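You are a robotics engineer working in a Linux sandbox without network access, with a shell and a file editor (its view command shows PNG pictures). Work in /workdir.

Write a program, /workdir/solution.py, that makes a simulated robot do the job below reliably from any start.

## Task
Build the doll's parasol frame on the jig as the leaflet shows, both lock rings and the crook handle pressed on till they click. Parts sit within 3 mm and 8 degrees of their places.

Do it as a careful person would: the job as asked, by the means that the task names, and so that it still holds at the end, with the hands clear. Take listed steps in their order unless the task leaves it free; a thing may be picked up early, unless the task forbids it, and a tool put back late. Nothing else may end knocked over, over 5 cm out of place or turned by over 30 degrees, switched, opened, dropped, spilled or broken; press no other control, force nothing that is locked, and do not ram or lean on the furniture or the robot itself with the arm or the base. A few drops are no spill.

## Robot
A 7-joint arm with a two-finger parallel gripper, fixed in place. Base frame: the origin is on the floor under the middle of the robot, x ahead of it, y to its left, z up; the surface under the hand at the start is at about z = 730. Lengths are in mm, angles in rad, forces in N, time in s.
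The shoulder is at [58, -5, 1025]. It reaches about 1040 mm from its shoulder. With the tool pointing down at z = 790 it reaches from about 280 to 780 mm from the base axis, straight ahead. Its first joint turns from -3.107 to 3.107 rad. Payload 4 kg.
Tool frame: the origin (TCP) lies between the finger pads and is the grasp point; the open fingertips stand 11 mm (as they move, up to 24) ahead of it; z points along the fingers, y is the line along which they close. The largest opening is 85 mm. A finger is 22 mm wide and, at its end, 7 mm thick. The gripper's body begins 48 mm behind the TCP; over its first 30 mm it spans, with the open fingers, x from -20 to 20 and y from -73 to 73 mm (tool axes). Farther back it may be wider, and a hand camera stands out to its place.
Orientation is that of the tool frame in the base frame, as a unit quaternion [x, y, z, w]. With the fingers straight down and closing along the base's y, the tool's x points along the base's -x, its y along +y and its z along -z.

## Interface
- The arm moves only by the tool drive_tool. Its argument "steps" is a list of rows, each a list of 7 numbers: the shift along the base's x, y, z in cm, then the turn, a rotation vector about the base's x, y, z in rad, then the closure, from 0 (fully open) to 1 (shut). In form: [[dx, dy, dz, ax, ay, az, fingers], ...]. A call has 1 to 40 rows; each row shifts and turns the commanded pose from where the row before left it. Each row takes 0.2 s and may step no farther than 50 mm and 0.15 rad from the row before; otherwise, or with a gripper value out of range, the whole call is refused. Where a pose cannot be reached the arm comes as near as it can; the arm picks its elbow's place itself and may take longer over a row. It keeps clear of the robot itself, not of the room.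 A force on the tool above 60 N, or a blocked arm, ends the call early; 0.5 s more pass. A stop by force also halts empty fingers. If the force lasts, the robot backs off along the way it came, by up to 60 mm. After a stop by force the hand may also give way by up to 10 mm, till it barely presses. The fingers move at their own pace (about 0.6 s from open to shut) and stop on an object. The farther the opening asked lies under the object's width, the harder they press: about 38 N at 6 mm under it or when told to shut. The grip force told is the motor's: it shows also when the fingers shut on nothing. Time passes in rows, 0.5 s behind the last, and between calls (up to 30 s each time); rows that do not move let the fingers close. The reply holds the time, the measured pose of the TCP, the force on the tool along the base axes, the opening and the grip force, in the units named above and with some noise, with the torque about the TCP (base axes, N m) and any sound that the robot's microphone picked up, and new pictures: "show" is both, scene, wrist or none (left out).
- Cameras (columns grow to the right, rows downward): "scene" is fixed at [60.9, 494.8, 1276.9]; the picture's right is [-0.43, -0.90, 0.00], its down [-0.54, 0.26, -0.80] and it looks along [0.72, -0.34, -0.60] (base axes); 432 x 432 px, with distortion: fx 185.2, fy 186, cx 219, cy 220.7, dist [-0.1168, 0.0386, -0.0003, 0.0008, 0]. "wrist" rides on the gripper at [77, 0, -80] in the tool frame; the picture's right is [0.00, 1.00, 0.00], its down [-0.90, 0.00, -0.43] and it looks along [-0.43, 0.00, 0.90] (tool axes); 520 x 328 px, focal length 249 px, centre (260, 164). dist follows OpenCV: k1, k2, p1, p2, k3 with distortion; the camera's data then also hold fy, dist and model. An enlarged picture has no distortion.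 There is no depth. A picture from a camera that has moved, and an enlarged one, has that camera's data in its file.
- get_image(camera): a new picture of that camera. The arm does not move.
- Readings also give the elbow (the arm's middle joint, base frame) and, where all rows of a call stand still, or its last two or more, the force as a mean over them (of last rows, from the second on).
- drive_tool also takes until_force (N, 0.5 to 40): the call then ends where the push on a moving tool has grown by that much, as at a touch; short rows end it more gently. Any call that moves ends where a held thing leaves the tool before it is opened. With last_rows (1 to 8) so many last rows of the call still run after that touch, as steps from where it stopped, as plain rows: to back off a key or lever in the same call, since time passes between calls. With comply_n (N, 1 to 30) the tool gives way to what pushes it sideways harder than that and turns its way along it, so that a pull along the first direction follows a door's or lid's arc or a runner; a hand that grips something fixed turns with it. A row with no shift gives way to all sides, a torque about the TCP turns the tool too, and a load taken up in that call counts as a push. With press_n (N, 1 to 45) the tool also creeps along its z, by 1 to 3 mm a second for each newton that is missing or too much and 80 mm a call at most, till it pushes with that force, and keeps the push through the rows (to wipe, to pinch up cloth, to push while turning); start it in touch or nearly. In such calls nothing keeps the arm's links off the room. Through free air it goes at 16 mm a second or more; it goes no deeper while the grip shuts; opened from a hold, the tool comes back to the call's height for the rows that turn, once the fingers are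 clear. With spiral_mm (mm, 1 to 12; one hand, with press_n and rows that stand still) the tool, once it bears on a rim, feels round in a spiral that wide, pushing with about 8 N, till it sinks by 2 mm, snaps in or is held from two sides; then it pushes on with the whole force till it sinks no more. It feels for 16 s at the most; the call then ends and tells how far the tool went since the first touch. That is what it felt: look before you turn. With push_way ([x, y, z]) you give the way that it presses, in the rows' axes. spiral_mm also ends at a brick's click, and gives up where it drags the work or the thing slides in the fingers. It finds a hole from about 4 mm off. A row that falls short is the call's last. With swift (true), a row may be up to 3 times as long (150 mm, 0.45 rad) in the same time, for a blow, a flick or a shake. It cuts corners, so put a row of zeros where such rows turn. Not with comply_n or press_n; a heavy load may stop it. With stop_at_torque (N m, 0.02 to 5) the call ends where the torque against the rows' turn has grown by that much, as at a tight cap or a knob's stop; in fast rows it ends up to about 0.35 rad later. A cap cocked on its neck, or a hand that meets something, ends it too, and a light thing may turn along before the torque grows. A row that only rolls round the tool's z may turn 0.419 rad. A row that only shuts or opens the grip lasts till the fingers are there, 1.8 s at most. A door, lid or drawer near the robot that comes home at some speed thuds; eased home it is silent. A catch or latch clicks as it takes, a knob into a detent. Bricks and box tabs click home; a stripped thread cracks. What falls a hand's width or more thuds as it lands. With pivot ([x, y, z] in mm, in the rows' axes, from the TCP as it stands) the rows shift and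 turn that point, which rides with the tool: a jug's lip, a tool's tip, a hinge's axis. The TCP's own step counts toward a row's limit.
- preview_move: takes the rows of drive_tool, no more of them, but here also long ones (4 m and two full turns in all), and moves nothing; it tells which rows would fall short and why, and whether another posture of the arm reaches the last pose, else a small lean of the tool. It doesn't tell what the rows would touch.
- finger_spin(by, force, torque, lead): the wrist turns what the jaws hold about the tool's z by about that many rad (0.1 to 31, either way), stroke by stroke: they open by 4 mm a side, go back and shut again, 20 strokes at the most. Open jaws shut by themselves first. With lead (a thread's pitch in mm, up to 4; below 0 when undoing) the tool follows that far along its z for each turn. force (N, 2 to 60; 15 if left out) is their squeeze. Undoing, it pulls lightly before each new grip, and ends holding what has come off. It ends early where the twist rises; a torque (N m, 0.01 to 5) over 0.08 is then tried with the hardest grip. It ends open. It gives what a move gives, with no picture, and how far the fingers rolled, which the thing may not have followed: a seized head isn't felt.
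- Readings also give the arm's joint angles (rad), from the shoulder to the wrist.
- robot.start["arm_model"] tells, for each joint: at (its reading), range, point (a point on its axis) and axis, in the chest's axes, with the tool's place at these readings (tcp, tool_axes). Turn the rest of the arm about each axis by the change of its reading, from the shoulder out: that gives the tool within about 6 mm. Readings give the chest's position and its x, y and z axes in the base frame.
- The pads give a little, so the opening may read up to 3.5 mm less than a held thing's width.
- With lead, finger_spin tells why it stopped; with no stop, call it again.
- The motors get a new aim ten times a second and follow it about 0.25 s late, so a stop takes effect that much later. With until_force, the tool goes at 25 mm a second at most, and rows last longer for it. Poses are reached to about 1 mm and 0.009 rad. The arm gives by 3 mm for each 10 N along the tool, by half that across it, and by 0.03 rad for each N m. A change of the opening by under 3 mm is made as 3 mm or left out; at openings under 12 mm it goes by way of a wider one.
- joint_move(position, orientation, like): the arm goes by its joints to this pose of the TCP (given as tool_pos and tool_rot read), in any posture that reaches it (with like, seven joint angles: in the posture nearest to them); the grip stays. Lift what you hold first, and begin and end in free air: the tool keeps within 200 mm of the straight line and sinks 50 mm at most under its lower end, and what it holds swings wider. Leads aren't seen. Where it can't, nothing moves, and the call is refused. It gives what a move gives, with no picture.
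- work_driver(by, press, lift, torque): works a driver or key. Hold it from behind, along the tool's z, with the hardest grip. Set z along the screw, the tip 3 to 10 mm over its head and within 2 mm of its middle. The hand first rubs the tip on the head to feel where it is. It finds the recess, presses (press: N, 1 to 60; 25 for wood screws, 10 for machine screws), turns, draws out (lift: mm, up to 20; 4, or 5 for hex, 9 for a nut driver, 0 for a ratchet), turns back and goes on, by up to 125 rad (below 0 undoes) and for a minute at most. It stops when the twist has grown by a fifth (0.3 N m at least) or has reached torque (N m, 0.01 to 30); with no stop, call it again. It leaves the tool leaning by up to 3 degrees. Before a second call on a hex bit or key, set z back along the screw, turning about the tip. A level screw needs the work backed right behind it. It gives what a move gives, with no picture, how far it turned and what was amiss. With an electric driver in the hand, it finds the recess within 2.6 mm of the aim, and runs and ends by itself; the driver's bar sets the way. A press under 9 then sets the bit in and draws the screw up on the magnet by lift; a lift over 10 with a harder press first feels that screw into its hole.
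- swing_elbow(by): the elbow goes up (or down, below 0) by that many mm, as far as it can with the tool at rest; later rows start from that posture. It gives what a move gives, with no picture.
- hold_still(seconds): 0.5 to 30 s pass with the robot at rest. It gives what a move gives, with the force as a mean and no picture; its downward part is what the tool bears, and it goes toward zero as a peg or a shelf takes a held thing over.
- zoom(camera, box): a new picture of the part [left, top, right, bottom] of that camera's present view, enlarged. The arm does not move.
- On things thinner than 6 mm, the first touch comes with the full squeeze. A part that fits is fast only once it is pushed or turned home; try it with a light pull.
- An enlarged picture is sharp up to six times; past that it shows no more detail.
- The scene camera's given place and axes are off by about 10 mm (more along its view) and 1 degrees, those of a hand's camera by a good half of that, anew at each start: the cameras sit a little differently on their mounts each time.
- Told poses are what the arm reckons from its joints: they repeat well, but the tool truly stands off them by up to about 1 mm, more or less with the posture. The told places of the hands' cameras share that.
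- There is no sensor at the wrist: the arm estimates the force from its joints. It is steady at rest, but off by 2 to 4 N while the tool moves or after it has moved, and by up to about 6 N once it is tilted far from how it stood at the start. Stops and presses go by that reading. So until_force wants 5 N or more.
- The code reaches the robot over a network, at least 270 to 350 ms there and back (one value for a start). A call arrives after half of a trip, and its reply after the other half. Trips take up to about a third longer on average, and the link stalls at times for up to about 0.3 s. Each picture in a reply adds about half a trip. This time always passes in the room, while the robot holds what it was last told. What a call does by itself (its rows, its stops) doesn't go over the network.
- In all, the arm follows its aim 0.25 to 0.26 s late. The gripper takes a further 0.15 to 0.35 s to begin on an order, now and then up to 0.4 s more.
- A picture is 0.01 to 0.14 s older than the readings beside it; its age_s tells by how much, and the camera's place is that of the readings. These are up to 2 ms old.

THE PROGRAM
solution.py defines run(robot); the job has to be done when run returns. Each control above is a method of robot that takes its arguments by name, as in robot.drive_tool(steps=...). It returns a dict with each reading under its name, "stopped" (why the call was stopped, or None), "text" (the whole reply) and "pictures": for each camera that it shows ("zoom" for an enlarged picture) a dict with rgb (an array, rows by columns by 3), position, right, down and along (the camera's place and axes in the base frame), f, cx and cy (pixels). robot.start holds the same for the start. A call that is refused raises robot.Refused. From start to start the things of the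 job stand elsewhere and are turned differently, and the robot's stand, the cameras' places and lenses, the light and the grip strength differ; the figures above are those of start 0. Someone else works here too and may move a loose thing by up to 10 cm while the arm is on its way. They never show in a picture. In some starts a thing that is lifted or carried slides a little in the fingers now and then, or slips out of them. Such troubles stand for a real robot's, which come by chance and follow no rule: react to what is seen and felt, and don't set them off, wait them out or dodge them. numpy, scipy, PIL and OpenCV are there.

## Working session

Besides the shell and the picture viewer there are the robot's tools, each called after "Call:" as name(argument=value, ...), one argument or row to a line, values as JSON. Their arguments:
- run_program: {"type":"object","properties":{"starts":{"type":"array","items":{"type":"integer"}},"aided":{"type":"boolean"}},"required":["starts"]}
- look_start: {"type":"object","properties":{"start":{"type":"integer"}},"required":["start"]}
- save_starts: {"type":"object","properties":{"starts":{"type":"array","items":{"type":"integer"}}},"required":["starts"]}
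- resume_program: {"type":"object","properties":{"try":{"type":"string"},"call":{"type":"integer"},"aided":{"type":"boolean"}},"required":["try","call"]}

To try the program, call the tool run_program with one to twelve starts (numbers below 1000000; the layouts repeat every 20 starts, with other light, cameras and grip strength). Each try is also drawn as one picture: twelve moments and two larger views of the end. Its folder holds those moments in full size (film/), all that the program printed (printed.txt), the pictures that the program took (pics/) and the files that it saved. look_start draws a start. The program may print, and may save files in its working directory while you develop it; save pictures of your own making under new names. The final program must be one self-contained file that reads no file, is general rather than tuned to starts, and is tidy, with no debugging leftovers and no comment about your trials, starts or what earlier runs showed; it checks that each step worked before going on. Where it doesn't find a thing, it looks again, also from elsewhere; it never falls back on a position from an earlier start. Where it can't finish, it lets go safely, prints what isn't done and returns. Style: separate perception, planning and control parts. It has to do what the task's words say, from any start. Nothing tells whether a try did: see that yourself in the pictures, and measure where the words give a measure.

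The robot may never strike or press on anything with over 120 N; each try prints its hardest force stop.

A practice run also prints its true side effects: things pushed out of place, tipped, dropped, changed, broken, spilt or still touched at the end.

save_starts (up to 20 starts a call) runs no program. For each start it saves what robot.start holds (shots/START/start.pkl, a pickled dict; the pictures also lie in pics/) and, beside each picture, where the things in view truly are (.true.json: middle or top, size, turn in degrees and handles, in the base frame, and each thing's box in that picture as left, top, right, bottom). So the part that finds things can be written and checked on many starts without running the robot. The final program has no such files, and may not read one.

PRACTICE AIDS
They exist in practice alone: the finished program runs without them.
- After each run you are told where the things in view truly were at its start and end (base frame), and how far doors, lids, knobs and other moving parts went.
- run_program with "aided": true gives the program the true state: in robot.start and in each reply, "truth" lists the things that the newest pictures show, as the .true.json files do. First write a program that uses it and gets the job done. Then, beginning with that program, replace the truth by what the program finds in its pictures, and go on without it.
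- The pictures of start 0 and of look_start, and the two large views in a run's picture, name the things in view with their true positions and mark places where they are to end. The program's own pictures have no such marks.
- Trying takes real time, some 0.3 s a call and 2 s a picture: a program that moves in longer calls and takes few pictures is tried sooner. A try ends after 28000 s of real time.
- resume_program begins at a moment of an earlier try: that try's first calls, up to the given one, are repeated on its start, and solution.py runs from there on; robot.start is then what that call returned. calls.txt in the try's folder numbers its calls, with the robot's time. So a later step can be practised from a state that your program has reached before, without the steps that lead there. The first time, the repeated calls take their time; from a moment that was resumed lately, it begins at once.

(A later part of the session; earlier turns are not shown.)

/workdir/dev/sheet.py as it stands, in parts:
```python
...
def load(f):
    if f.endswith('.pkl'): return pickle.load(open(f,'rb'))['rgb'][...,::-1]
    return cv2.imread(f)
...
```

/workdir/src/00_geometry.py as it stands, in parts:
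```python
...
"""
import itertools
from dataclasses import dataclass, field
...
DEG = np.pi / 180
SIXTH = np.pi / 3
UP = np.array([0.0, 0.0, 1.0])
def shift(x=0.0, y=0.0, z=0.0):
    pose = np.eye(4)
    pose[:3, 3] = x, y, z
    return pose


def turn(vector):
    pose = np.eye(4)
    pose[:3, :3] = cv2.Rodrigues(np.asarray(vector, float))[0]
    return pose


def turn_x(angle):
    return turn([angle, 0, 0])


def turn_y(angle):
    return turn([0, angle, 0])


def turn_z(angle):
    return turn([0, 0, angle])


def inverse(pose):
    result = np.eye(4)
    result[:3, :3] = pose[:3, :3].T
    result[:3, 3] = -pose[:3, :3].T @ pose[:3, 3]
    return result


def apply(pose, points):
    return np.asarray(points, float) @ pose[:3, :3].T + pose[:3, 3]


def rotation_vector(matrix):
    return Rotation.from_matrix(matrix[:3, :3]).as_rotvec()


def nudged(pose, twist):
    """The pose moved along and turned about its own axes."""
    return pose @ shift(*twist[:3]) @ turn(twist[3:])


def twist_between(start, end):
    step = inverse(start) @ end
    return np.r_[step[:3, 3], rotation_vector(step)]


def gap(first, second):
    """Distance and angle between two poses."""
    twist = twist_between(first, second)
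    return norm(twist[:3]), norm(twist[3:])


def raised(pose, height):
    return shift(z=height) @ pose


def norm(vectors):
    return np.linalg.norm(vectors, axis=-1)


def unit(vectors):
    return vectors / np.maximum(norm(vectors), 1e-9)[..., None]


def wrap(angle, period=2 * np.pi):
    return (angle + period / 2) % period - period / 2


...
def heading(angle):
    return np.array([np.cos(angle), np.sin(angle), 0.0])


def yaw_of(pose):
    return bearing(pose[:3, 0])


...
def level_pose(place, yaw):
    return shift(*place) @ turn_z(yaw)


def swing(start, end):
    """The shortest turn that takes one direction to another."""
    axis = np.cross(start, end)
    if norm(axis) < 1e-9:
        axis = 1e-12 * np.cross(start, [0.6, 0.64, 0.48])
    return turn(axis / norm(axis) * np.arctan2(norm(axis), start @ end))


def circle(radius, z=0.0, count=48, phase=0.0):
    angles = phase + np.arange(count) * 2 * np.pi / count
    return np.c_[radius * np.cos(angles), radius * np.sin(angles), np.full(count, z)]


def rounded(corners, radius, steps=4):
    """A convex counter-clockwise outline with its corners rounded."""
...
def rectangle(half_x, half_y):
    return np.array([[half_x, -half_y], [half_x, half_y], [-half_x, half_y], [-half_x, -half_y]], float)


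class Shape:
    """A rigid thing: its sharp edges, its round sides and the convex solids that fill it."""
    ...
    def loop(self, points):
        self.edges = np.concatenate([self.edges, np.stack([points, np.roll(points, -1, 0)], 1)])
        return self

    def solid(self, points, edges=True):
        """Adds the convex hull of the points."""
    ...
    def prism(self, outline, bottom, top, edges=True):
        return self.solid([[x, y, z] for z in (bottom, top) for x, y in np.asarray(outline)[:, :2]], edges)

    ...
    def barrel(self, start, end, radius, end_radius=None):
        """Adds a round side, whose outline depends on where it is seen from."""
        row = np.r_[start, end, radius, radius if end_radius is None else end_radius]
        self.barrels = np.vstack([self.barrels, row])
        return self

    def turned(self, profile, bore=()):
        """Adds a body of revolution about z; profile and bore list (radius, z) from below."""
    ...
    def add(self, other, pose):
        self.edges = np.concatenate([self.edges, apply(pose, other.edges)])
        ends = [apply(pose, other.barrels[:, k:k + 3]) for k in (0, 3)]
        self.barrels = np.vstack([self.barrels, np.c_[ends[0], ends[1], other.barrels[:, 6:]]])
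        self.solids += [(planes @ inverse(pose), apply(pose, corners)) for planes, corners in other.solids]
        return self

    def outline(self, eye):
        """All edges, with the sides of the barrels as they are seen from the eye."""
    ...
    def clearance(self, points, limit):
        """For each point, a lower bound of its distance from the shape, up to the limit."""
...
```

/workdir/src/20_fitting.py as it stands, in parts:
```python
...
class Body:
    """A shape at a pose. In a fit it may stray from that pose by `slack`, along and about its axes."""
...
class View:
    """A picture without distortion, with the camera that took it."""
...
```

View /workdir/dev/s.png

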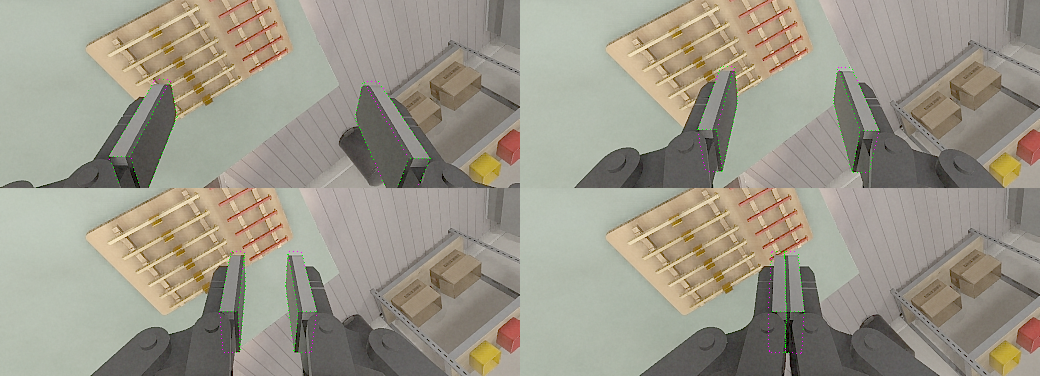

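```bash
cd /workdir; grep -ho '{"name": "frame leaflet[^}]*}' shots/*/pics/*.true.json | head -3; grep -ho '{"name": "rib board[^}]*}' shots/*/pics/*.true.json | head -2; python3 - <<'E'
import pickle,glob
seen=set()
for f in glob.glob('runs/008_start10/*.pkl'):
    for t in pickle.load(open(f,'rb'))['truth'] or []:
        if t['name'] not in seen: seen.add(t['name']); print(t) if any(k in t['name'] for k in('leaf','board','crook','jig')) else 0
print(seen)
E
cat > src/10_models.py <<'E'


# ======================================================================================
# Models of the things and of the hand
# ======================================================================================

TABLE_Z = 730.0
BOARD_TOP = 12.0
STICK_TOP = 200.0
PIN_RADIUS = 16.2
MAX_OPENING = 85.0


def jig_shape():
    """Origin under the stick on the table, x towards a fork."""
    jig = Shape().prism(rounded(circle(165, 0, 6)[:, :2], 20), 0, 16)
    jig.turned([(49.9, 16), (49.9, 26), (47.9, 28)]).turned([(9.5, 28), (9.5, 34)])
    jig.solid(np.vstack([circle(r, z, 6, SIXTH / 2) for r, z in ((5.2, 34), (5.2, 168), (4.2, 170))]))
    jig.turned([(3.03, 170), (3.03, 198.85), (1.9, STICK_TOP)])
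    fork = Shape().box((128, 140), (-11, 11), (16, 40))
    for side in (1, -1):
        fork.solid([(x, side * y, z) for x in (128, 140) for y, z in ((3.1, 40), (11, 40), (11, 49), (5.7, 49))])
    for k in range(6):
        jig.add(fork, turn_z(k * SIXTH))
    return jig


def hub_shape(top):
    """The notch or the runner: origin in the middle of the underside, x along a slot."""
    mirror = turn_z(SIXTH) @ np.diag([1, -1, 1, 1.0])
    ridge = heading(SIXTH / 2)

    def both_sides(points):
        return np.vstack([points, apply(mirror, points)])

    def at(radius, z):
        return radius * ridge + [0, 0, z]

    sector = Shape().solid(both_sides([(x, 3.17, z) for x in (9.2, 25.03) for z in (0, 9)]
                                      + [at(25.45, 0), at(25.45, 9)]), False)
    lip = Shape().solid([(x, 3.17, z) for x in (19.2, 25.03) for z in (9, 12)] + [(20.15, 4.36, 14.5), (24.7, 4.36, 14.5)]
                        + [at(22.17, 9), at(22.17, 12), at(23.27, 14.5), at(25.45, 9), at(25.45, 14.5)], False)
    lines = [[(10, 3.17, 0), (25.03, 3.17, 0), at(25.45, 0), at(25.45, 14.5), (24.7, 4.36, 14.5), (20.15, 4.36, 14.5),
              at(23.27, 14.5)],
             [(25.03, 3.17, 0), (25.03, 3.17, 12), (24.7, 4.36, 14.5)],
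             [(10, 3.17, 9), (19.2, 3.17, 9), at(22.17, 9)],
             [(19.2, 3.17, 9), (19.2, 3.17, 12), (25.03, 3.17, 12)],
             [(19.2, 3.17, 12), (20.15, 4.36, 14.5)]]
    lip.edges = np.array([pair for line in lines for pair in zip(line, line[1:])], float)
    sector.add(lip, np.eye(4)).add(lip, mirror)
    hub = Shape().turned([(10.5, 0), (10.5, top - 1), (9.5, top)])
    hub.loop(circle(5.48, top, 6, SIXTH / 2)).loop(circle(5.48, 0, 6, SIXTH / 2))
    for k in range(6):
        hub.add(sector, turn_z(k * SIXTH))
    return hub


def tube_shape(radius, height, bevel, bore, lead_in):
    """A ring that is the same either way up: origin in the middle of the underside."""
    return Shape().turned([(radius - bevel, 0), (radius, bevel), (radius, height - bevel), (radius - bevel, height)],
                          [(bore + lead_in, 0), (bore, lead_in), (bore, height - lead_in), (bore + lead_in, height)])


def cup_shape():
    """Origin in the middle of the open underside."""
    cup = Shape().turned([(14.5, 0), (15, 0.5), (15, 12.5), (14.5, 13)], [(12.45, 0), (12.45, 10)])
    return cup.loop(circle(3.85, 13)).loop(circle(3.85, 10)).solid(np.vstack([circle(14, z, 12) for z in (10, 13)]), False)


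def crook_shape(stem=6.9, tube=6.4, joint=34.0, bend=40.0, radius=19.8, sweep=3.3):
    """Origin in the middle of the socket's mouth, the hook towards x."""
    crook = Shape().turned([(stem, 0), (stem, joint)])
    spine = [np.array([0, 0, joint])] + [np.array([radius - radius * np.cos(a), 0, bend + radius * np.sin(a)])
                                         for a in np.linspace(0, sweep, 15)]
    for start, end in zip(spine, spine[1:]):
        ring = apply(swing(UP, unit(end - start)), circle(tube - 0.3, 0, 8))
        crook.barrel(start, end, tube).solid(np.vstack([start + ring, end + ring]), False)
    return crook.loop(spine[-1] + apply(turn_y(sweep), circle(tube)))


def rod_shape(near, far, half_width, half_height, bevel):
    """A rib's or stretcher's bar and cross pin: origin in the pin, x along the bar."""
    profile = [(x, side * z) for side in (1, -1) for x, z in (
        (near, half_height - bevel), (near + bevel, half_height), (far - bevel, half_height), (far, half_height - bevel))]
    rod = Shape().solid([(x, y, z) for x, z in profile for y in (-half_width, half_width)])
    return rod.add(Shape().turned([(1.5, -6), (1.5, 6)]), turn_x(np.pi / 2))


def rib_shape(near=-3.2, far=148.5, half_width=2.5, half_height=3.0, bevel=1.8, clip0=62.0, clip1=78.0,
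              flare=4.7, clip_top=13.0, sheet=1.2, knee=3.0):
    rib = rod_shape(near, far, half_width, half_height, bevel)
    for side in (1, -1):
        section = ((half_width, -half_height), (half_width + sheet, -half_height), (flare + sheet, clip_top), (flare, clip_top))
        rib.solid([(x, side * y, z) for x in (clip0, clip1) for y, z in section])
    return rib


def slab_shape(half_x, half_y):
    return Shape().prism(rounded(rectangle(half_x, half_y), 8, 3), 0, BOARD_TOP)


def fingertip(opening):
    """How far the fingertips stand ahead of the TCP."""
    return np.sqrt(57.15 ** 2 - (opening / 2 - 5.3) ** 2) - 32.45


def pads_shape(opening):
    pads = Shape()
    for side in (1, -1):
        pads.box((-11, 11), (side * opening / 2, side * (opening / 2 + 6.6)), (fingertip(opening) - 37.5, fingertip(opening)))
    return pads


@functools.cache
def hand_shape(opening):
    """The fingers, the gripper's body, the cameras and the wrist, in the tool frame."""
    hand, tip, half = pads_shape(opening), fingertip(opening), opening / 2
    for side in (1, -1):
        hand.box((-8, 8), (side * (half + 6), side * (half + 13.5)), (tip - 40, tip - 6), False)
        links = ((half, tip - 36), (half + 17, tip - 36), (half + 31, tip - 50), (62 + 0.13 * opening, -62 - 0.33 * opening),
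                 (30, -100), (5, -80))
        hand.solid([(x, side * y, z) for x in (-19.5, 19.5) for y, z in links], False)
    hand.box((-20, 20), (-25, 25), (-100, -48), False).box((-55, -30), (-18, 18), (-119, -81), False)
    hand.solid(np.vstack([circle(r, z, 10) for r, z in ((39, -99), (39, -230), (50, -280), (50, -350))]), False)
    return hand


@functools.cache
def hand_with_cameras(opening):
    hand = Shape().add(hand_shape(opening), np.eye(4)).box((35, 82), (-46, 46), (-165, -130), False)
    return hand.solid([(x, y, z) for y in (-16, 16) for x, z in ((84, -80), (99, -99), (80, -113), (60, -92), (37, -124), (37, -112))], False)
E
sed -i 's/^import itertools/import functools\nimport itertools/' src/00_geometry.py
cat > src/40_motion.py <<'E'


# ======================================================================================
# Planning: the arm's postures and its routes
# ======================================================================================

SHOULDER = np.array([60.0, 0.0, 1024.6])
UPPER_ARM, FOREARM, HAND_LENGTH = 420.7, 314.4, 309.5
JOINT_LOW = np.array([-3.05, -2.2, -3.05, 0.035, -3.05, -2.04, -3.05])
JOINT_HIGH = np.array([3.05, 2.2, 3.05, 2.53, 3.05, 2.04, 3.05])
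LINKS = ((0, 0, 0), (0, -11.8, UPPER_ARM), (0, 0, 0), (0, 12.8, FOREARM), (0, 0, 0), (0, 0, HAND_LENGTH), (0, 0, 0))
ROW_SHIFT, ROW_TURN = 44.0, 0.135
UNUSABLE = 1e3


def tool_axes(side, lean=0.0):
    """The tool pointing down with its camera towards the bearing `side`, and leaning over to it."""
    return turn_z(side) @ turn_x(np.pi) @ turn_y(-lean)


def joint_turns(index, angles):
    """The rotations of one joint for a batch of angles, and its axis."""
    c, s, zero, one = np.cos(angles), np.sin(angles), np.zeros_like(angles), np.ones_like(angles)
    if index % 2:
        return np.stack([c, zero, s, zero, one, zero, -s, zero, c], 1).reshape(-1, 3, 3), np.array([0, 1.0, 0])
    sign = 1.0 if index == 0 else -1.0
    return np.stack([c, -sign * s, zero, sign * s, c, zero, zero, zero, one], 1).reshape(-1, 3, 3), sign * UP


def forward(joints):
    """For a batch of postures: the tool's poses, the Jacobians (m, rad) and the elbows."""
    axes, place = np.tile(np.eye(3), (len(joints), 1, 1)), np.tile(SHOULDER, (len(joints), 1))
    hinges, places = [], []
    for index, link in enumerate(LINKS):
        turns, axis = joint_turns(index, joints[:, index])
        hinges.append(axes @ axis)
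        places.append(place)
        axes = axes @ turns
        place = place + axes @ np.array(link, float)
    hinges, places = np.stack(hinges, 1), np.stack(places, 1)
    poses = np.tile(np.eye(4), (len(joints), 1, 1))
    poses[:, :3, :3], poses[:, :3, 3] = axes * [-1, -1, 1], place
    jacobians = np.concatenate([np.cross(hinges, place[:, None] - places) / 1000, hinges], 2).transpose(0, 2, 1)
    return poses, jacobians, places[:, 3]


def wrist_of(pose):
    return pose[:3, 3] - HAND_LENGTH * pose[:3, 2]


def postures(pose):
    """Postures, elbow up, that put the tool near this pose."""
    reach = wrist_of(pose) - SHOULDER
    distance = norm(reach)
    if not 250 < distance < UPPER_ARM + FOREARM - 3:
        return np.zeros((0, 7))
    out = reach / distance
    along = (distance ** 2 + UPPER_ARM ** 2 - FOREARM ** 2) / (2 * distance)
    up = unit(UP - out * out[2])
    swivels = np.linspace(-0.9, 0.9, 13)[:, None]
    elbows = along * out + np.sqrt(UPPER_ARM ** 2 - along ** 2) * (np.cos(swivels) * up + np.sin(swivels) * np.cross(out, up))
    forwards = np.where(elbows[:, :2] @ out[:2] > -40, 1, -1)
    q1 = np.arctan2(elbows[:, 1] * forwards, elbows[:, 0] * forwards)
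    q2 = np.arccos(elbows[:, 2] / UPPER_ARM) * forwards
    axes = joint_turns(0, q1)[0] @ joint_turns(1, q2)[0]
    forearm = np.einsum("nij,ni->nj", axes, unit(reach - elbows))
    q3, q4 = np.arctan2(-forearm[:, 1], forearm[:, 0]), np.arccos(forearm[:, 2])
    axes = axes @ joint_turns(2, q3)[0] @ joint_turns(3, q4)[0]
    rest = axes.transpose(0, 2, 1) @ (pose[:3, :3] * [-1, -1, 1])
    q5, q6 = -np.arctan2(rest[:, 1, 2], rest[:, 0, 2]), np.arccos(np.clip(rest[:, 2, 2], -1, 1))
    q7 = -np.arctan2(rest[:, 2, 1], -rest[:, 2, 0])
    plain = np.c_[q1, q2, q3, q4, q5, q6, q7]
    return np.vstack([plain, np.c_[plain[:, :4], wrap(q5 + np.pi), -q6, wrap(q7 + np.pi)]])


def strain(joints, jacobians, elbows):
    """How near each posture is to a joint's end, to a singularity or to the bench."""
    room = np.minimum(joints - JOINT_LOW, JOINT_HIGH - joints)
    ease = np.sqrt(np.maximum(np.linalg.eigvalsh(jacobians @ jacobians.transpose(0, 2, 1))[:, 0], 1e-9))
    cost = 2 * np.sum(np.maximum(1 - room / 0.35, 0) ** 2, 1) + (0.06 / ease) ** 2
    cost += np.maximum(1 - (elbows[:, 2] - SHOULDER[2]) / 200, 0) ** 2
    return cost + UNUSABLE * ((room.min(1) < 0.06) | (ease < 0.018) | (elbows[:, 2] < SHOULDER[2] + 30))


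def track(joints, path):
    """Follows a path of poses from a batch of postures as the arm would: last postures, worst strains."""
    joints, worst = joints.copy(), np.zeros(len(joints))
    for pose in path:
        for _ in range(6):
            poses, jacobians, elbows = forward(joints)
            turns = Rotation.from_matrix(pose[:3, :3] @ poses[:, :3, :3].transpose(0, 2, 1)).as_rotvec()
            errors = np.c_[(pose[:3, 3] - poses[:, :3, 3]) / 1000, turns]
            if np.all((norm(errors) < 0.004) | (worst >= UNUSABLE)):
                break
            damped = jacobians @ jacobians.transpose(0, 2, 1) + 1e-4 * np.eye(6)
            steps = np.einsum("nij,ni->nj", jacobians, np.linalg.solve(damped, errors[..., None])[..., 0])
            joints += steps * np.minimum(1, 0.3 / np.maximum(np.abs(steps).max(1, keepdims=True), 1e-9))
        worst = np.maximum(worst, strain(joints, jacobians, elbows) + UNUSABLE * (norm(errors) > 0.006))
        if worst.min() >= UNUSABLE:
            break
    return joints, worst


def side_and_slant(pose):
    """Splits a tool's orientation into its camera's bearing and a slant away from straight down."""
    upright = swing(pose[:3, 2], -UP) @ pose
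    return yaw_of(upright), rotation_vector(inverse(upright) @ pose)


def blend(start, end, parts, long_way=False):
    """Poses between two tool poses; the tool turns about the vertical the short or the long way round."""
    (side0, slant0), (side1, slant1) = side_and_slant(start), side_and_slant(end)
    sweep = wrap(side1 - side0)
    sweep -= long_way * 2 * np.pi * np.sign(sweep)
    return [shift(*(start[:3, 3] + part * (end[:3, 3] - start[:3, 3]))) @ tool_axes(side0 + part * sweep)
            @ turn(slant0 + part * (slant1 - slant0)) for part in parts]


def stretch(start, end, row_shift=ROW_SHIFT, long_way=False, eased=True):
    """The poses of the rows from one pose to another, starting and ending gently."""
    probe = blend(start, end, (0, 0.02, 0.5, 0.52, 0.98, 1), long_way)
    angle = 50 * max(gap(a, b)[1] for a, b in zip(probe[::2], probe[1::2]))
    full = max(norm(end[:3, 3] - start[:3, 3]) / row_shift, angle / ROW_TURN, 0.01)
    count = int(np.ceil(full + 1.5 * eased))
    speeds = np.minimum(1, (np.minimum(np.arange(count), np.arange(count)[::-1]) + 1) / 2.5) if eased else np.ones(count)
    while speeds.max() * full > speeds.sum():
        speeds = np.insert(speeds, len(speeds) // 2, speeds.max())
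    return blend(start, end, np.cumsum(speeds) / speeds.sum(), long_way)


def through(poses, row_shift=ROW_SHIFT):
    return [poses[0]] + [pose for start, end in zip(poses, poses[1:]) for pose in stretch(start, end, row_shift, eased=False)]


def surface_points(shape, spacing=4.0):
    """Points along a shape's edges and round sides."""
    edges = np.concatenate([shape.outline(eye) for eye in np.diag([1e4, 1e4, 1e4])[:1 + bool(len(shape.barrels))]])
    points = [np.linspace(a, b, int(norm(b - a) / spacing) + 2) for a, b in edges]
    points = np.vstack([*points, shape.corners])
    return points[np.unique(np.round(points / (0.6 * spacing)), axis=0, return_index=True)[1]]


@functools.cache
def skin(shape):
    return surface_points(shape)


class Obstacles:
    """The table and the things on it, as the hand and its load must keep clear of them."""

    def __init__(self, bodies):
        self.bodies = list(bodies)
        self.points = np.vstack([np.zeros((0, 3))] + [apply(body.pose, skin(body.shape)) for body in self.bodies])
        self.boxes = [apply(body.pose, body.shape.corners) for body in self.bodies]
        self.boxes = [(corners.min(0), corners.max(0)) for corners in self.boxes]

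    def room(self, shape, pose, limit=20.0):
        """How far a shape at this pose stays from everything, up to the limit."""
        corners = apply(pose, shape.corners)
        low, high = corners.min(0) - limit, corners.max(0) + limit
        room = min(limit, corners[:, 2].min() - TABLE_Z)
        near = self.points[np.all((self.points > low) & (self.points < high), 1)]
        if len(near):
            room = min(room, shape.clearance(apply(inverse(pose), near), limit).min())
        for body, (start, end) in zip(self.bodies, self.boxes):
            inside = corners[np.all((corners > start - limit) & (corners < end + limit), 1)]
            if len(inside):
                room = min(room, body.shape.clearance(apply(inverse(body.pose), inside), limit).min())
        return room

    def room_on(self, path, opening, load=None, limit=20.0, give_up=-np.inf):
        """The least room along a path for the hand and for the body that it holds."""
        least = limit
        for pose in path:
            least = min(least, self.room(hand_with_cameras(round(opening)), pose, limit))
            if load is not None:
                least = min(least, self.room(load.shape, pose @ load.pose, limit))
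            if least < give_up:
                break
        return least


def work_strain(work):
    """The least strain with which any posture gets through these tool poses."""
    starts = postures(work[0])
    return track(starts, through(work, 60))[1].min() if len(starts) else UNUSABLE


def lifted(pose, height):
    """The pose raised to this height, and drawn in or out where the arm needs that."""
    if height <= pose[2, 3]:
        return pose
    pose = raised(pose, height - pose[2, 3])
    reach = wrist_of(pose) - SHOULDER
    flat = np.clip(norm(reach[:2]), 230, np.sqrt(max(700 ** 2 - reach[2] ** 2, 230 ** 2)))
    return shift(*(unit(reach[:2]) * flat - reach[:2])) @ pose


@dataclass
class Route:
    """Rows to drive, then (if the posture has to change) a move by the joints, then more rows."""
    first: list
    swap: tuple = None
    last: list = field(default_factory=list)


def plan_route(start, joints, work, obstacles, opening, load=None):
    """A free route to the first of the poses `work` that ends in a posture fit for them all."""
    goal, job, now = work[0], through(work, 60), np.array([joints], float)
    ends = obstacles.room_on([start, goal], opening, load)
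    needed, least = min(12.0, 0.7 * ends), work_strain(work)
    lowest = max(start[2, 3], goal[2, 3])
    heights = [h for h in TABLE_Z + np.array([90, 130, 180, 240, 290, 340]) if h > lowest + 15]

    def free(corners, long_way=False):
        legs = [stretch(a, b, 14, long_way and k == len(corners) // 2 - 1, False)
                for k, (a, b) in enumerate(zip(corners, corners[1:]))]
        return all(obstacles.room_on(leg, opening, load, needed + 1, needed) >= needed for leg in legs)

    def rows(corners, long_way=False):
        return [pose for k, (a, b) in enumerate(zip(corners, corners[1:])) if max(gap(a, b)) > 1e-4
                for pose in stretch(a, b, ROW_SHIFT, long_way and k == len(corners) // 2 - 1)]

    fallback = None
    for height in [0, lowest, *heights]:
        corners = [start, lifted(start, height), lifted(goal, height), goal]
        for long_way in (False, True):
            path = rows(corners, long_way)
            arrived, on_way = track(now, path)
            if on_way[0] < 12 and free(corners, long_way):
                at_work = track(arrived, job)[1][0]
                if at_work < least + 1.0:
                    return Route(path)
                if at_work < 6 and fallback is None:
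                    fallback = Route(path)
    for height in [lowest, *heights]:
        above, over = lifted(start, height), lifted(goal, height)
        risen, rising = track(now, rows([start, above]))
        options = postures(over)
        if rising[0] >= max(UNUSABLE, track(now, [start])[1][0] + 1) or not len(options):
            continue
        options = track(options, [over])[0]
        costs = track(options, [over, *rows([over, goal]), *job])[1] + 0.15 * np.abs(options - risen).max(1)
        if costs.min() >= UNUSABLE or not (free([start, above]) and free([over, goal])):
            continue
        for best in np.argsort(costs)[:3]:
            sweep = forward(np.linspace(risen[0], options[best], 40))[0]
            if costs[best] < UNUSABLE and obstacles.room_on(sweep, opening, load, 41, 40) >= 40:
                return Route(rows([start, above]), (over, options[best]), rows([over, goal]))
    return fallback
E
cat > src/50_arm.py <<'E'


# ======================================================================================
# Control: the arm, its gripper and its camera
# ======================================================================================

class Setback(Exception):
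    """A step did not go as planned; it may be tried again."""


class Arm:
    def __init__(self, robot):
        self.robot = robot
        self.mount = Body(None, NOMINAL_MOUNT.copy())
        self.closure = 0.0
        self._note(robot.start)
        self.aim = self.pose

    def _note(self, reply):
        self.reply = reply
        self.pose = shift(*reply["tool_pos"])
        self.pose[:3, :3] = Rotation.from_quat(reply["tool_rot"]).as_matrix()
        self.joints = np.array(reply["joint angles"], float)
        self.opening = float(reply["width"])
        self.force = np.array(reply["force"], float)

    def drive(self, path, **options):
        """Drives a row to each pose of the path. Returns why it stopped short, if it did."""
        for first in range(0, len(path), 40):
            rows, last = [], self.aim
            for pose in path[first:first + 40]:
                turning = rotation_vector(pose[:3, :3] @ last[:3, :3].T)
                rows.append([*map(float, (pose[:3, 3] - last[:3, 3]) / 10), *map(float, turning), self.closure])
                last = pose
            self._note(self.robot.drive_tool(steps=rows, **options))
            off, askew = gap(self.pose, last)
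            if self.reply["stopped"] or off > 12 or askew > 0.06:
                self.aim = self.pose
                return self.reply["stopped"] or "fell short"
            self.aim = last
        return None

    def move(self, goal, row_shift=ROW_SHIFT):
        """Goes straight to a pose through free air."""
        stopped = self.drive(stretch(self.aim, goal, row_shift))
        if stopped:
            raise Setback(f"the arm stopped on its way: {stopped}")

    def follow(self, route):
        stopped = self.drive(route.first)
        if route.swap and not stopped:
            pose, like = route.swap
            quaternion = Rotation.from_matrix(pose[:3, :3]).as_quat()
            try:
                self._note(self.robot.joint_move(position=pose[:3, 3].tolist(), orientation=quaternion.tolist(),
                                                 like=like.tolist()))
            except self.robot.Refused as refusal:
                raise Setback(f"the arm can't change its posture: {refusal}") from None
            stopped = self.reply["stopped"]
            self.aim = self.pose if stopped else pose
            stopped = stopped or self.drive(route.last)
        if stopped:
            raise Setback(f"the arm stopped on its way: {stopped}")

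    def set_opening(self, opening):
        self.closure = float(np.clip(1 - opening / MAX_OPENING, 0, 1))
        self.drive([self.aim])

    def picture(self, points=None, margin=6.0):
        """A picture from the hand's camera, enlarged to show these points with a margin (mm) round them."""
        box = None if points is None else self._box(np.atleast_2d(points), margin)
        reply = self.robot.get_image(camera="wrist") if box is None else self.robot.zoom(camera="wrist", box=box)
        view = View(reply["pictures"]["wrist" if box is None else "zoom"], self.mount, self.opening)
        drift = twist_between(self.aim, view.tool)
        if norm(drift[:3]) < 3:
            self.aim = nudged(self.aim, 0.5 * drift)
        return view

    def _box(self, points, margin):
        whole = self.robot.start["pictures"]["wrist"]
        size = np.array(whole["rgb"].shape[1::-1], float)
        local = apply(inverse(self.aim @ self.mount.pose), points)
        depth = np.maximum(local[:, 2:], 30)
        pixels = [whole["cx"], whole["cy"]] + whole["f"] * local[:, :2] / depth
        low = np.clip((pixels - margin * whole["f"] / depth).min(0), 0, size)
        high = np.clip((pixels + margin * whole["f"] / depth).max(0), 0, size)
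        share = max(((high - low) / size).max() / 1.1, 1 / 6.6)
        if share > 0.85:
            return None
        corner = np.clip((low + high - share * size) / 2, 0, (1 - share) * size)
        return [int(value) for value in (*corner, *(corner + share * size))]
E
cat > dev/explore.py <<'E'
import pickle
def dev_look(arm,name,point,dist,side,el,span,obst):
    up=0.2; point=np.array(point,float)
    eye=point+dist*(heading(side)*np.cos(el)+UP*np.sin(el))
    ax=tool_axes(side,np.pi/2-el+up-25.5*DEG); pose=shift(*(eye-apply(ax,NOMINAL_MOUNT[:3,3])))@ax
    import time; t=time.time()
    r=plan_route(arm.aim,arm.joints,[pose],obst,arm.opening)
    with open('log.txt','a') as f:
        print(name,None if r is None else (len(r.first),r.swap is not None,len(r.last)),'%.1f'%(time.time()-t),end=' ',file=f)
        if r is None: print(file=f); return
        arm.follow(r); v=arm.picture(point,span); print(arm.joints,np.round(twist_between(pose,v.tool),2),file=f)
    cam=v.tool@NOMINAL_MOUNT
    pickle.dump(dict(rgb=v.rgb,f=v.focal,cx=v.centre[0],cy=v.centre[1],position=cam[:3,3],right=cam[:3,0],down=cam[:3,1],along=cam[:3,2],width=arm.opening),open(name+'.pkl','wb'))
def run(robot):
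    arm=Arm(robot)
    obst=Obstacles([Body(jig_shape(),level_pose([552,170,730],-np.pi/2)),Body(crook_shape(),level_pose([652,-145,741],-np.pi/2)),Body(Shape().box((770,950),(-300,100),(730,1000)),np.eye(4))])
    L=lambda n,p,d,s,e,sp: dev_look(arm,n,p,d,s*DEG,e*DEG,sp,obst)
    L('rack0',[540,495,750],380,-160,72,170); L('rack1',[540,495,750],380,-97,55,170); L('rack2',[540,495,750],380,173,50,170)
    L('rib0',[582,405,757],200,-97,40,55); L('rib1',[582,405,757],200,-97,80,55)
    L('rib2',[520,413,757],170,-97,40,16); L('rib3',[520,413,757],170,-97,85,16)
    L('rib4',[582,405,760],170,173,45,14); L('rib5',[582,405,760],170,-97,40,14); L('rib6',[582,405,760],170,-97,85,14); L('rib7',[640,398,755],170,-97,45,16)
    L('str0',[444,420,755],180,-97,40,34); L('str1',[444,420,755],180,-97,85,34); L('str2',[405,425,755],170,173,45,16);L('str3',[444,420,755],180,-7,75,50)
    L('crook0',[652,-165,778],200,180,35,42); L('crook1',[652,-165,778],200,-120,35,42); L('crook2',[652,-165,778],200,120,45,42); L('crook3',[652,-165,778],200,160,85,42)
    L('board0',[547,-115,745],330,-160,75,150); L('board1',[530,-150,745],200,-100,30,45); L('board2',[442,-157,745],170,-100,40,15);L('board3',[582,-157,745],170,-100,45,28)
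    L('leaf0',[850,-100,830],550,170,50,400); L('leaf1',[850,-100,830],500,130,40,400)
E
cat src/*.py dev/explore.py > solution.py; python3 -c "import runpy; runpy.run_path('solution.py')"
```

```text
{"name": "frame leaflet", "centre": [893.0, 1.0, 863.0], "size": [420.0, 193.0, 265.0], "yaw": -84.0, "tilt": 0, "foot_top_z": [730.0, 995.0], "box": [278, 144, 376, 241]}
{"name": "frame leaflet", "centre": [893.0, 1.0, 863.0], "size": [420.0, 193.0, 265.0], "yaw": -84.0, "tilt": 0, "foot_top_z": [730.0, 995.0], "box": [227, 240, 474, 328]}
{'tall green runner', 'red stretcher', 'red collar', 'yellow stop sleeve', 'long bamboo rib', 'short black notch', 'gold tip cup'}
```

Call:
run_program(
  starts=[10],
  aided=true,
)

```text
start 10: the program ran to its end; ended at 106 s after 48 calls; force stops 0; side effects: none; picture: runs/010_start10/film.png
truly, at the start (base frame, mm): short black notch middle [442.0, -73.0, 754.0], turned -90.0 degrees; yellow stop sleeve middle [582.0, -73.0, 753.0], turned -90.0 degrees; tall green runner middle [533.0, -241.0, 752.0], turned -85.0 degrees; gold tip cup middle [730.0, -117.0, 736.0], turned 156.0 degrees; red collar middle [652.0, -73.0, 751.0], turned -90.0 degrees; long bamboo rib middle [601.0, 573.0, 760.0], turned -7.0 degrees; red stretcher middle [463.0, 589.0, 755.0], turned -7.0 degrees; long bamboo rib middle [597.0, 540.0, 760.0], turned -7.0 degrees; red stretcher middle [460.0, 555.0, 755.0], turned -7.0 degrees; long bamboo rib middle [593.0, 506.0, 760.0], turned -7.0 degrees; red stretcher middle [456.0, 522.0, 755.0], turned -7.0 degrees; long bamboo rib middle [590.0, 472.0, 760.0], turned -7.0 degrees; red stretcher middle [452.0, 488.0, 755.0], turned -7.0 degrees; long bamboo rib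 middle [586.0, 438.0, 760.0], turned -7.0 degrees; red stretcher middle [448.0, 454.0, 755.0], turned -7.0 degrees; long bamboo rib middle [582.0, 405.0, 760.0], turned -7.0 degrees
truly, at the end (base frame, mm): short black notch middle [442.0, -73.0, 754.0], turned -90.0 degrees; yellow stop sleeve middle [582.0, -73.0, 753.0], turned -90.0 degrees; tall green runner middle [533.0, -241.0, 752.0], turned -85.0 degrees; gold tip cup middle [730.0, -117.0, 736.0], turned 156.0 degrees; red collar middle [652.0, -73.0, 751.0], turned -90.0 degrees; long bamboo rib middle [601.0, 573.0, 760.0], turned -7.0 degrees; red stretcher middle [463.0, 589.0, 755.0], turned -7.0 degrees; long bamboo rib middle [597.0, 540.0, 760.0], turned -7.0 degrees; red stretcher middle [460.0, 555.0, 755.0], turned -7.0 degrees; long bamboo rib middle [593.0, 506.0, 760.0], turned -7.0 degrees; red stretcher middle [456.0, 522.0, 755.0], turned -7.0 degrees; long bamboo rib middle [590.0, 472.0, 760.0], turned -7.0 degrees; red stretcher middle [452.0, 488.0, 755.0], turned -7.0 degrees; long bamboo rib middle [586.0, 438.0, 760.0], turned -7.0 degrees; red stretcher middle [448.0, 454.0, 755.0], turned -7.0 degrees; long bamboo rib middle [582.0, 405.0, 760.0], turned -7.0 degrees
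```

```bash
cd /workdir; ls; ls runs/010_start10; cat runs/010_start10/log.txt
```

```text
dev
pics
runs
shots
solution.py
src
start0
board0.pkl
board1.pkl
board2.pkl
board3.pkl
calls.txt
crook0.pkl
crook1.pkl
crook2.pkl
film
film.png
leaf0.pkl
leaf1.pkl
log.txt
pics
printed.txt
rack0.pkl
rack1.pkl
rack2.pkl
rib0.pkl
rib1.pkl
rib2.pkl
rib3.pkl
rib4.pkl
rib5.pkl
rib7.pkl
solution.py
str0.pkl
str1.pkl
str2.pkl
str3.pkl
rack0 (11, False, 0) 0.0 [ 0.672  0.997 -0.922  0.456  0.81   1.787  2.456] [ 0.64  0.91  0.09 -0.    0.    0.  ]
rack1 (0, True, 3) 0.2 [ 0.684  0.557  0.265  1.283  2.649 -1.147  1.141] [-0.95  0.67 -0.1  -0.   -0.01  0.  ]
rack2 (14, False, 0) 0.0 [ 1.703  0.878  1.19   1.166  2.683 -1.251 -0.86 ] [-0.54  0.01  0.19 -0.    0.   -0.  ]
rib0 (14, False, 0) 0.0 [ 0.23   0.784 -0.202  1.529  2.44  -0.656  1.621] [-0.32  0.95  0.1  -0.    0.   -0.  ]
rib1 (7, False, 0) 0.0 [ 0.799  1.18   0.438  0.435  2.791 -1.611  0.826] [-0.36  0.16 -0.74  0.   -0.    0.  ]
rib2 (7, False, 0) 0.0 [ 0.361  0.737 -0.141  1.709  2.206 -0.527  1.787] [-0.23 -0.1  -0.37  0.   -0.   -0.  ]
rib3 (8, False, 0) 0.0 [ 0.983  1.18   0.63   0.613  2.683 -1.557  0.801] [-0.08 -0.13 -0.28  0.01  0.    0.  ]
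rib4 (15, False, 0) 0.0 [ 1.431  1.072  1.134  1.454  2.377 -0.75  -0.431] [-0.3   0.1  -0.56 -0.    0.   -0.01]
rib5 (14, False, 0) 0.0 [ 0.164  0.859 -0.391  1.489  2.67  -0.564  1.431] [-0.13  0.42 -0.12 -0.    0.    0.  ]
rib6 None 0.6 
rib7 (3, False, 0) 0.0 [ 0.297  0.939 -0.18   1.194  2.683 -0.798  1.349] [-0.02  0.39 -0.5   0.   -0.    0.  ]
str0 (7, False, 0) 0.0 [ 0.175  0.698 -0.52   1.93   2.416 -0.244  1.604] [-0.15 -0.29  0.07 -0.    0.    0.  ]
str1 (0, True, 2) 0.4 [ 1.164  1.054  0.679  0.927  2.66  -1.433  0.808] [-0.62  0.28 -0.68 -0.   -0.   -0.  ]
str2 (15, False, 0) 0.0 [ 1.89   1.072  1.279  1.749  2.356 -0.75  -0.602] [-0.1   0.48  0.18 -0.   -0.   -0.  ]
str3 (32, False, 0) 0.2 [ 1.1    0.782  0.417  1.398  2.793 -1.044  2.402] [-1.27 -0.35  0.18 -0.    0.    0.  ]
crook0 (34, False, 0) 0.2 [ 0.155  0.681  0.892  2.094  1.304 -0.806  2.028] [ 0.58  0.13  0.09  0.    0.   -0.  ]
crook1 (10, False, 0) 0.0 [-0.365  1.002  0.716  1.21   1.915 -1.588  2.267] [-0.12  0.14 -0.44  0.    0.    0.  ]
crook2 (18, False, 0) 0.0 [ 0.717  1.208  1.578  1.641  2.012 -1.018 -0.152] [-1.66  0.63 -0.14  0.   -0.   -0.  ]
crook3 None 0.4 
board0 (13, False, 0) 0.0 [ 0.424  0.73   1.265  1.454  2.428 -1.452  1.189] [-0.34 -0.49 -0.56 -0.   -0.    0.  ]
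board1 (12, False, 0) 0.0 [-0.504  1.063  0.62   1.244  2.122 -1.738  2.674] [-0.14  0.59 -1.19 -0.   -0.    0.  ]
board2 (4, False, 0) 0.0 [-0.368  0.876  0.723  1.682  2.211 -1.473  2.882] [-0.44 -0.07 -0.57  0.   -0.   -0.  ]
board3 (5, False, 0) 0.0 [-0.248  1.002  0.705  1.274  2.135 -1.525  2.506] [-0.44 -0.59  0.57 -0.   -0.   -0.  ]
leaf0 (14, False, 0) 0.0 [ 0.724  0.545  1.602  1.152  2.356 -1.536  0.433] [-0.99  0.75 -0.04  0.    0.    0.  ]
leaf1 (7, False, 0) 0.0 [ 0.946  1.038  1.847  0.937  2.29  -1.587 -0.614] [ 0.06 -0.11  0.78  0.    0.   -0.  ]
```

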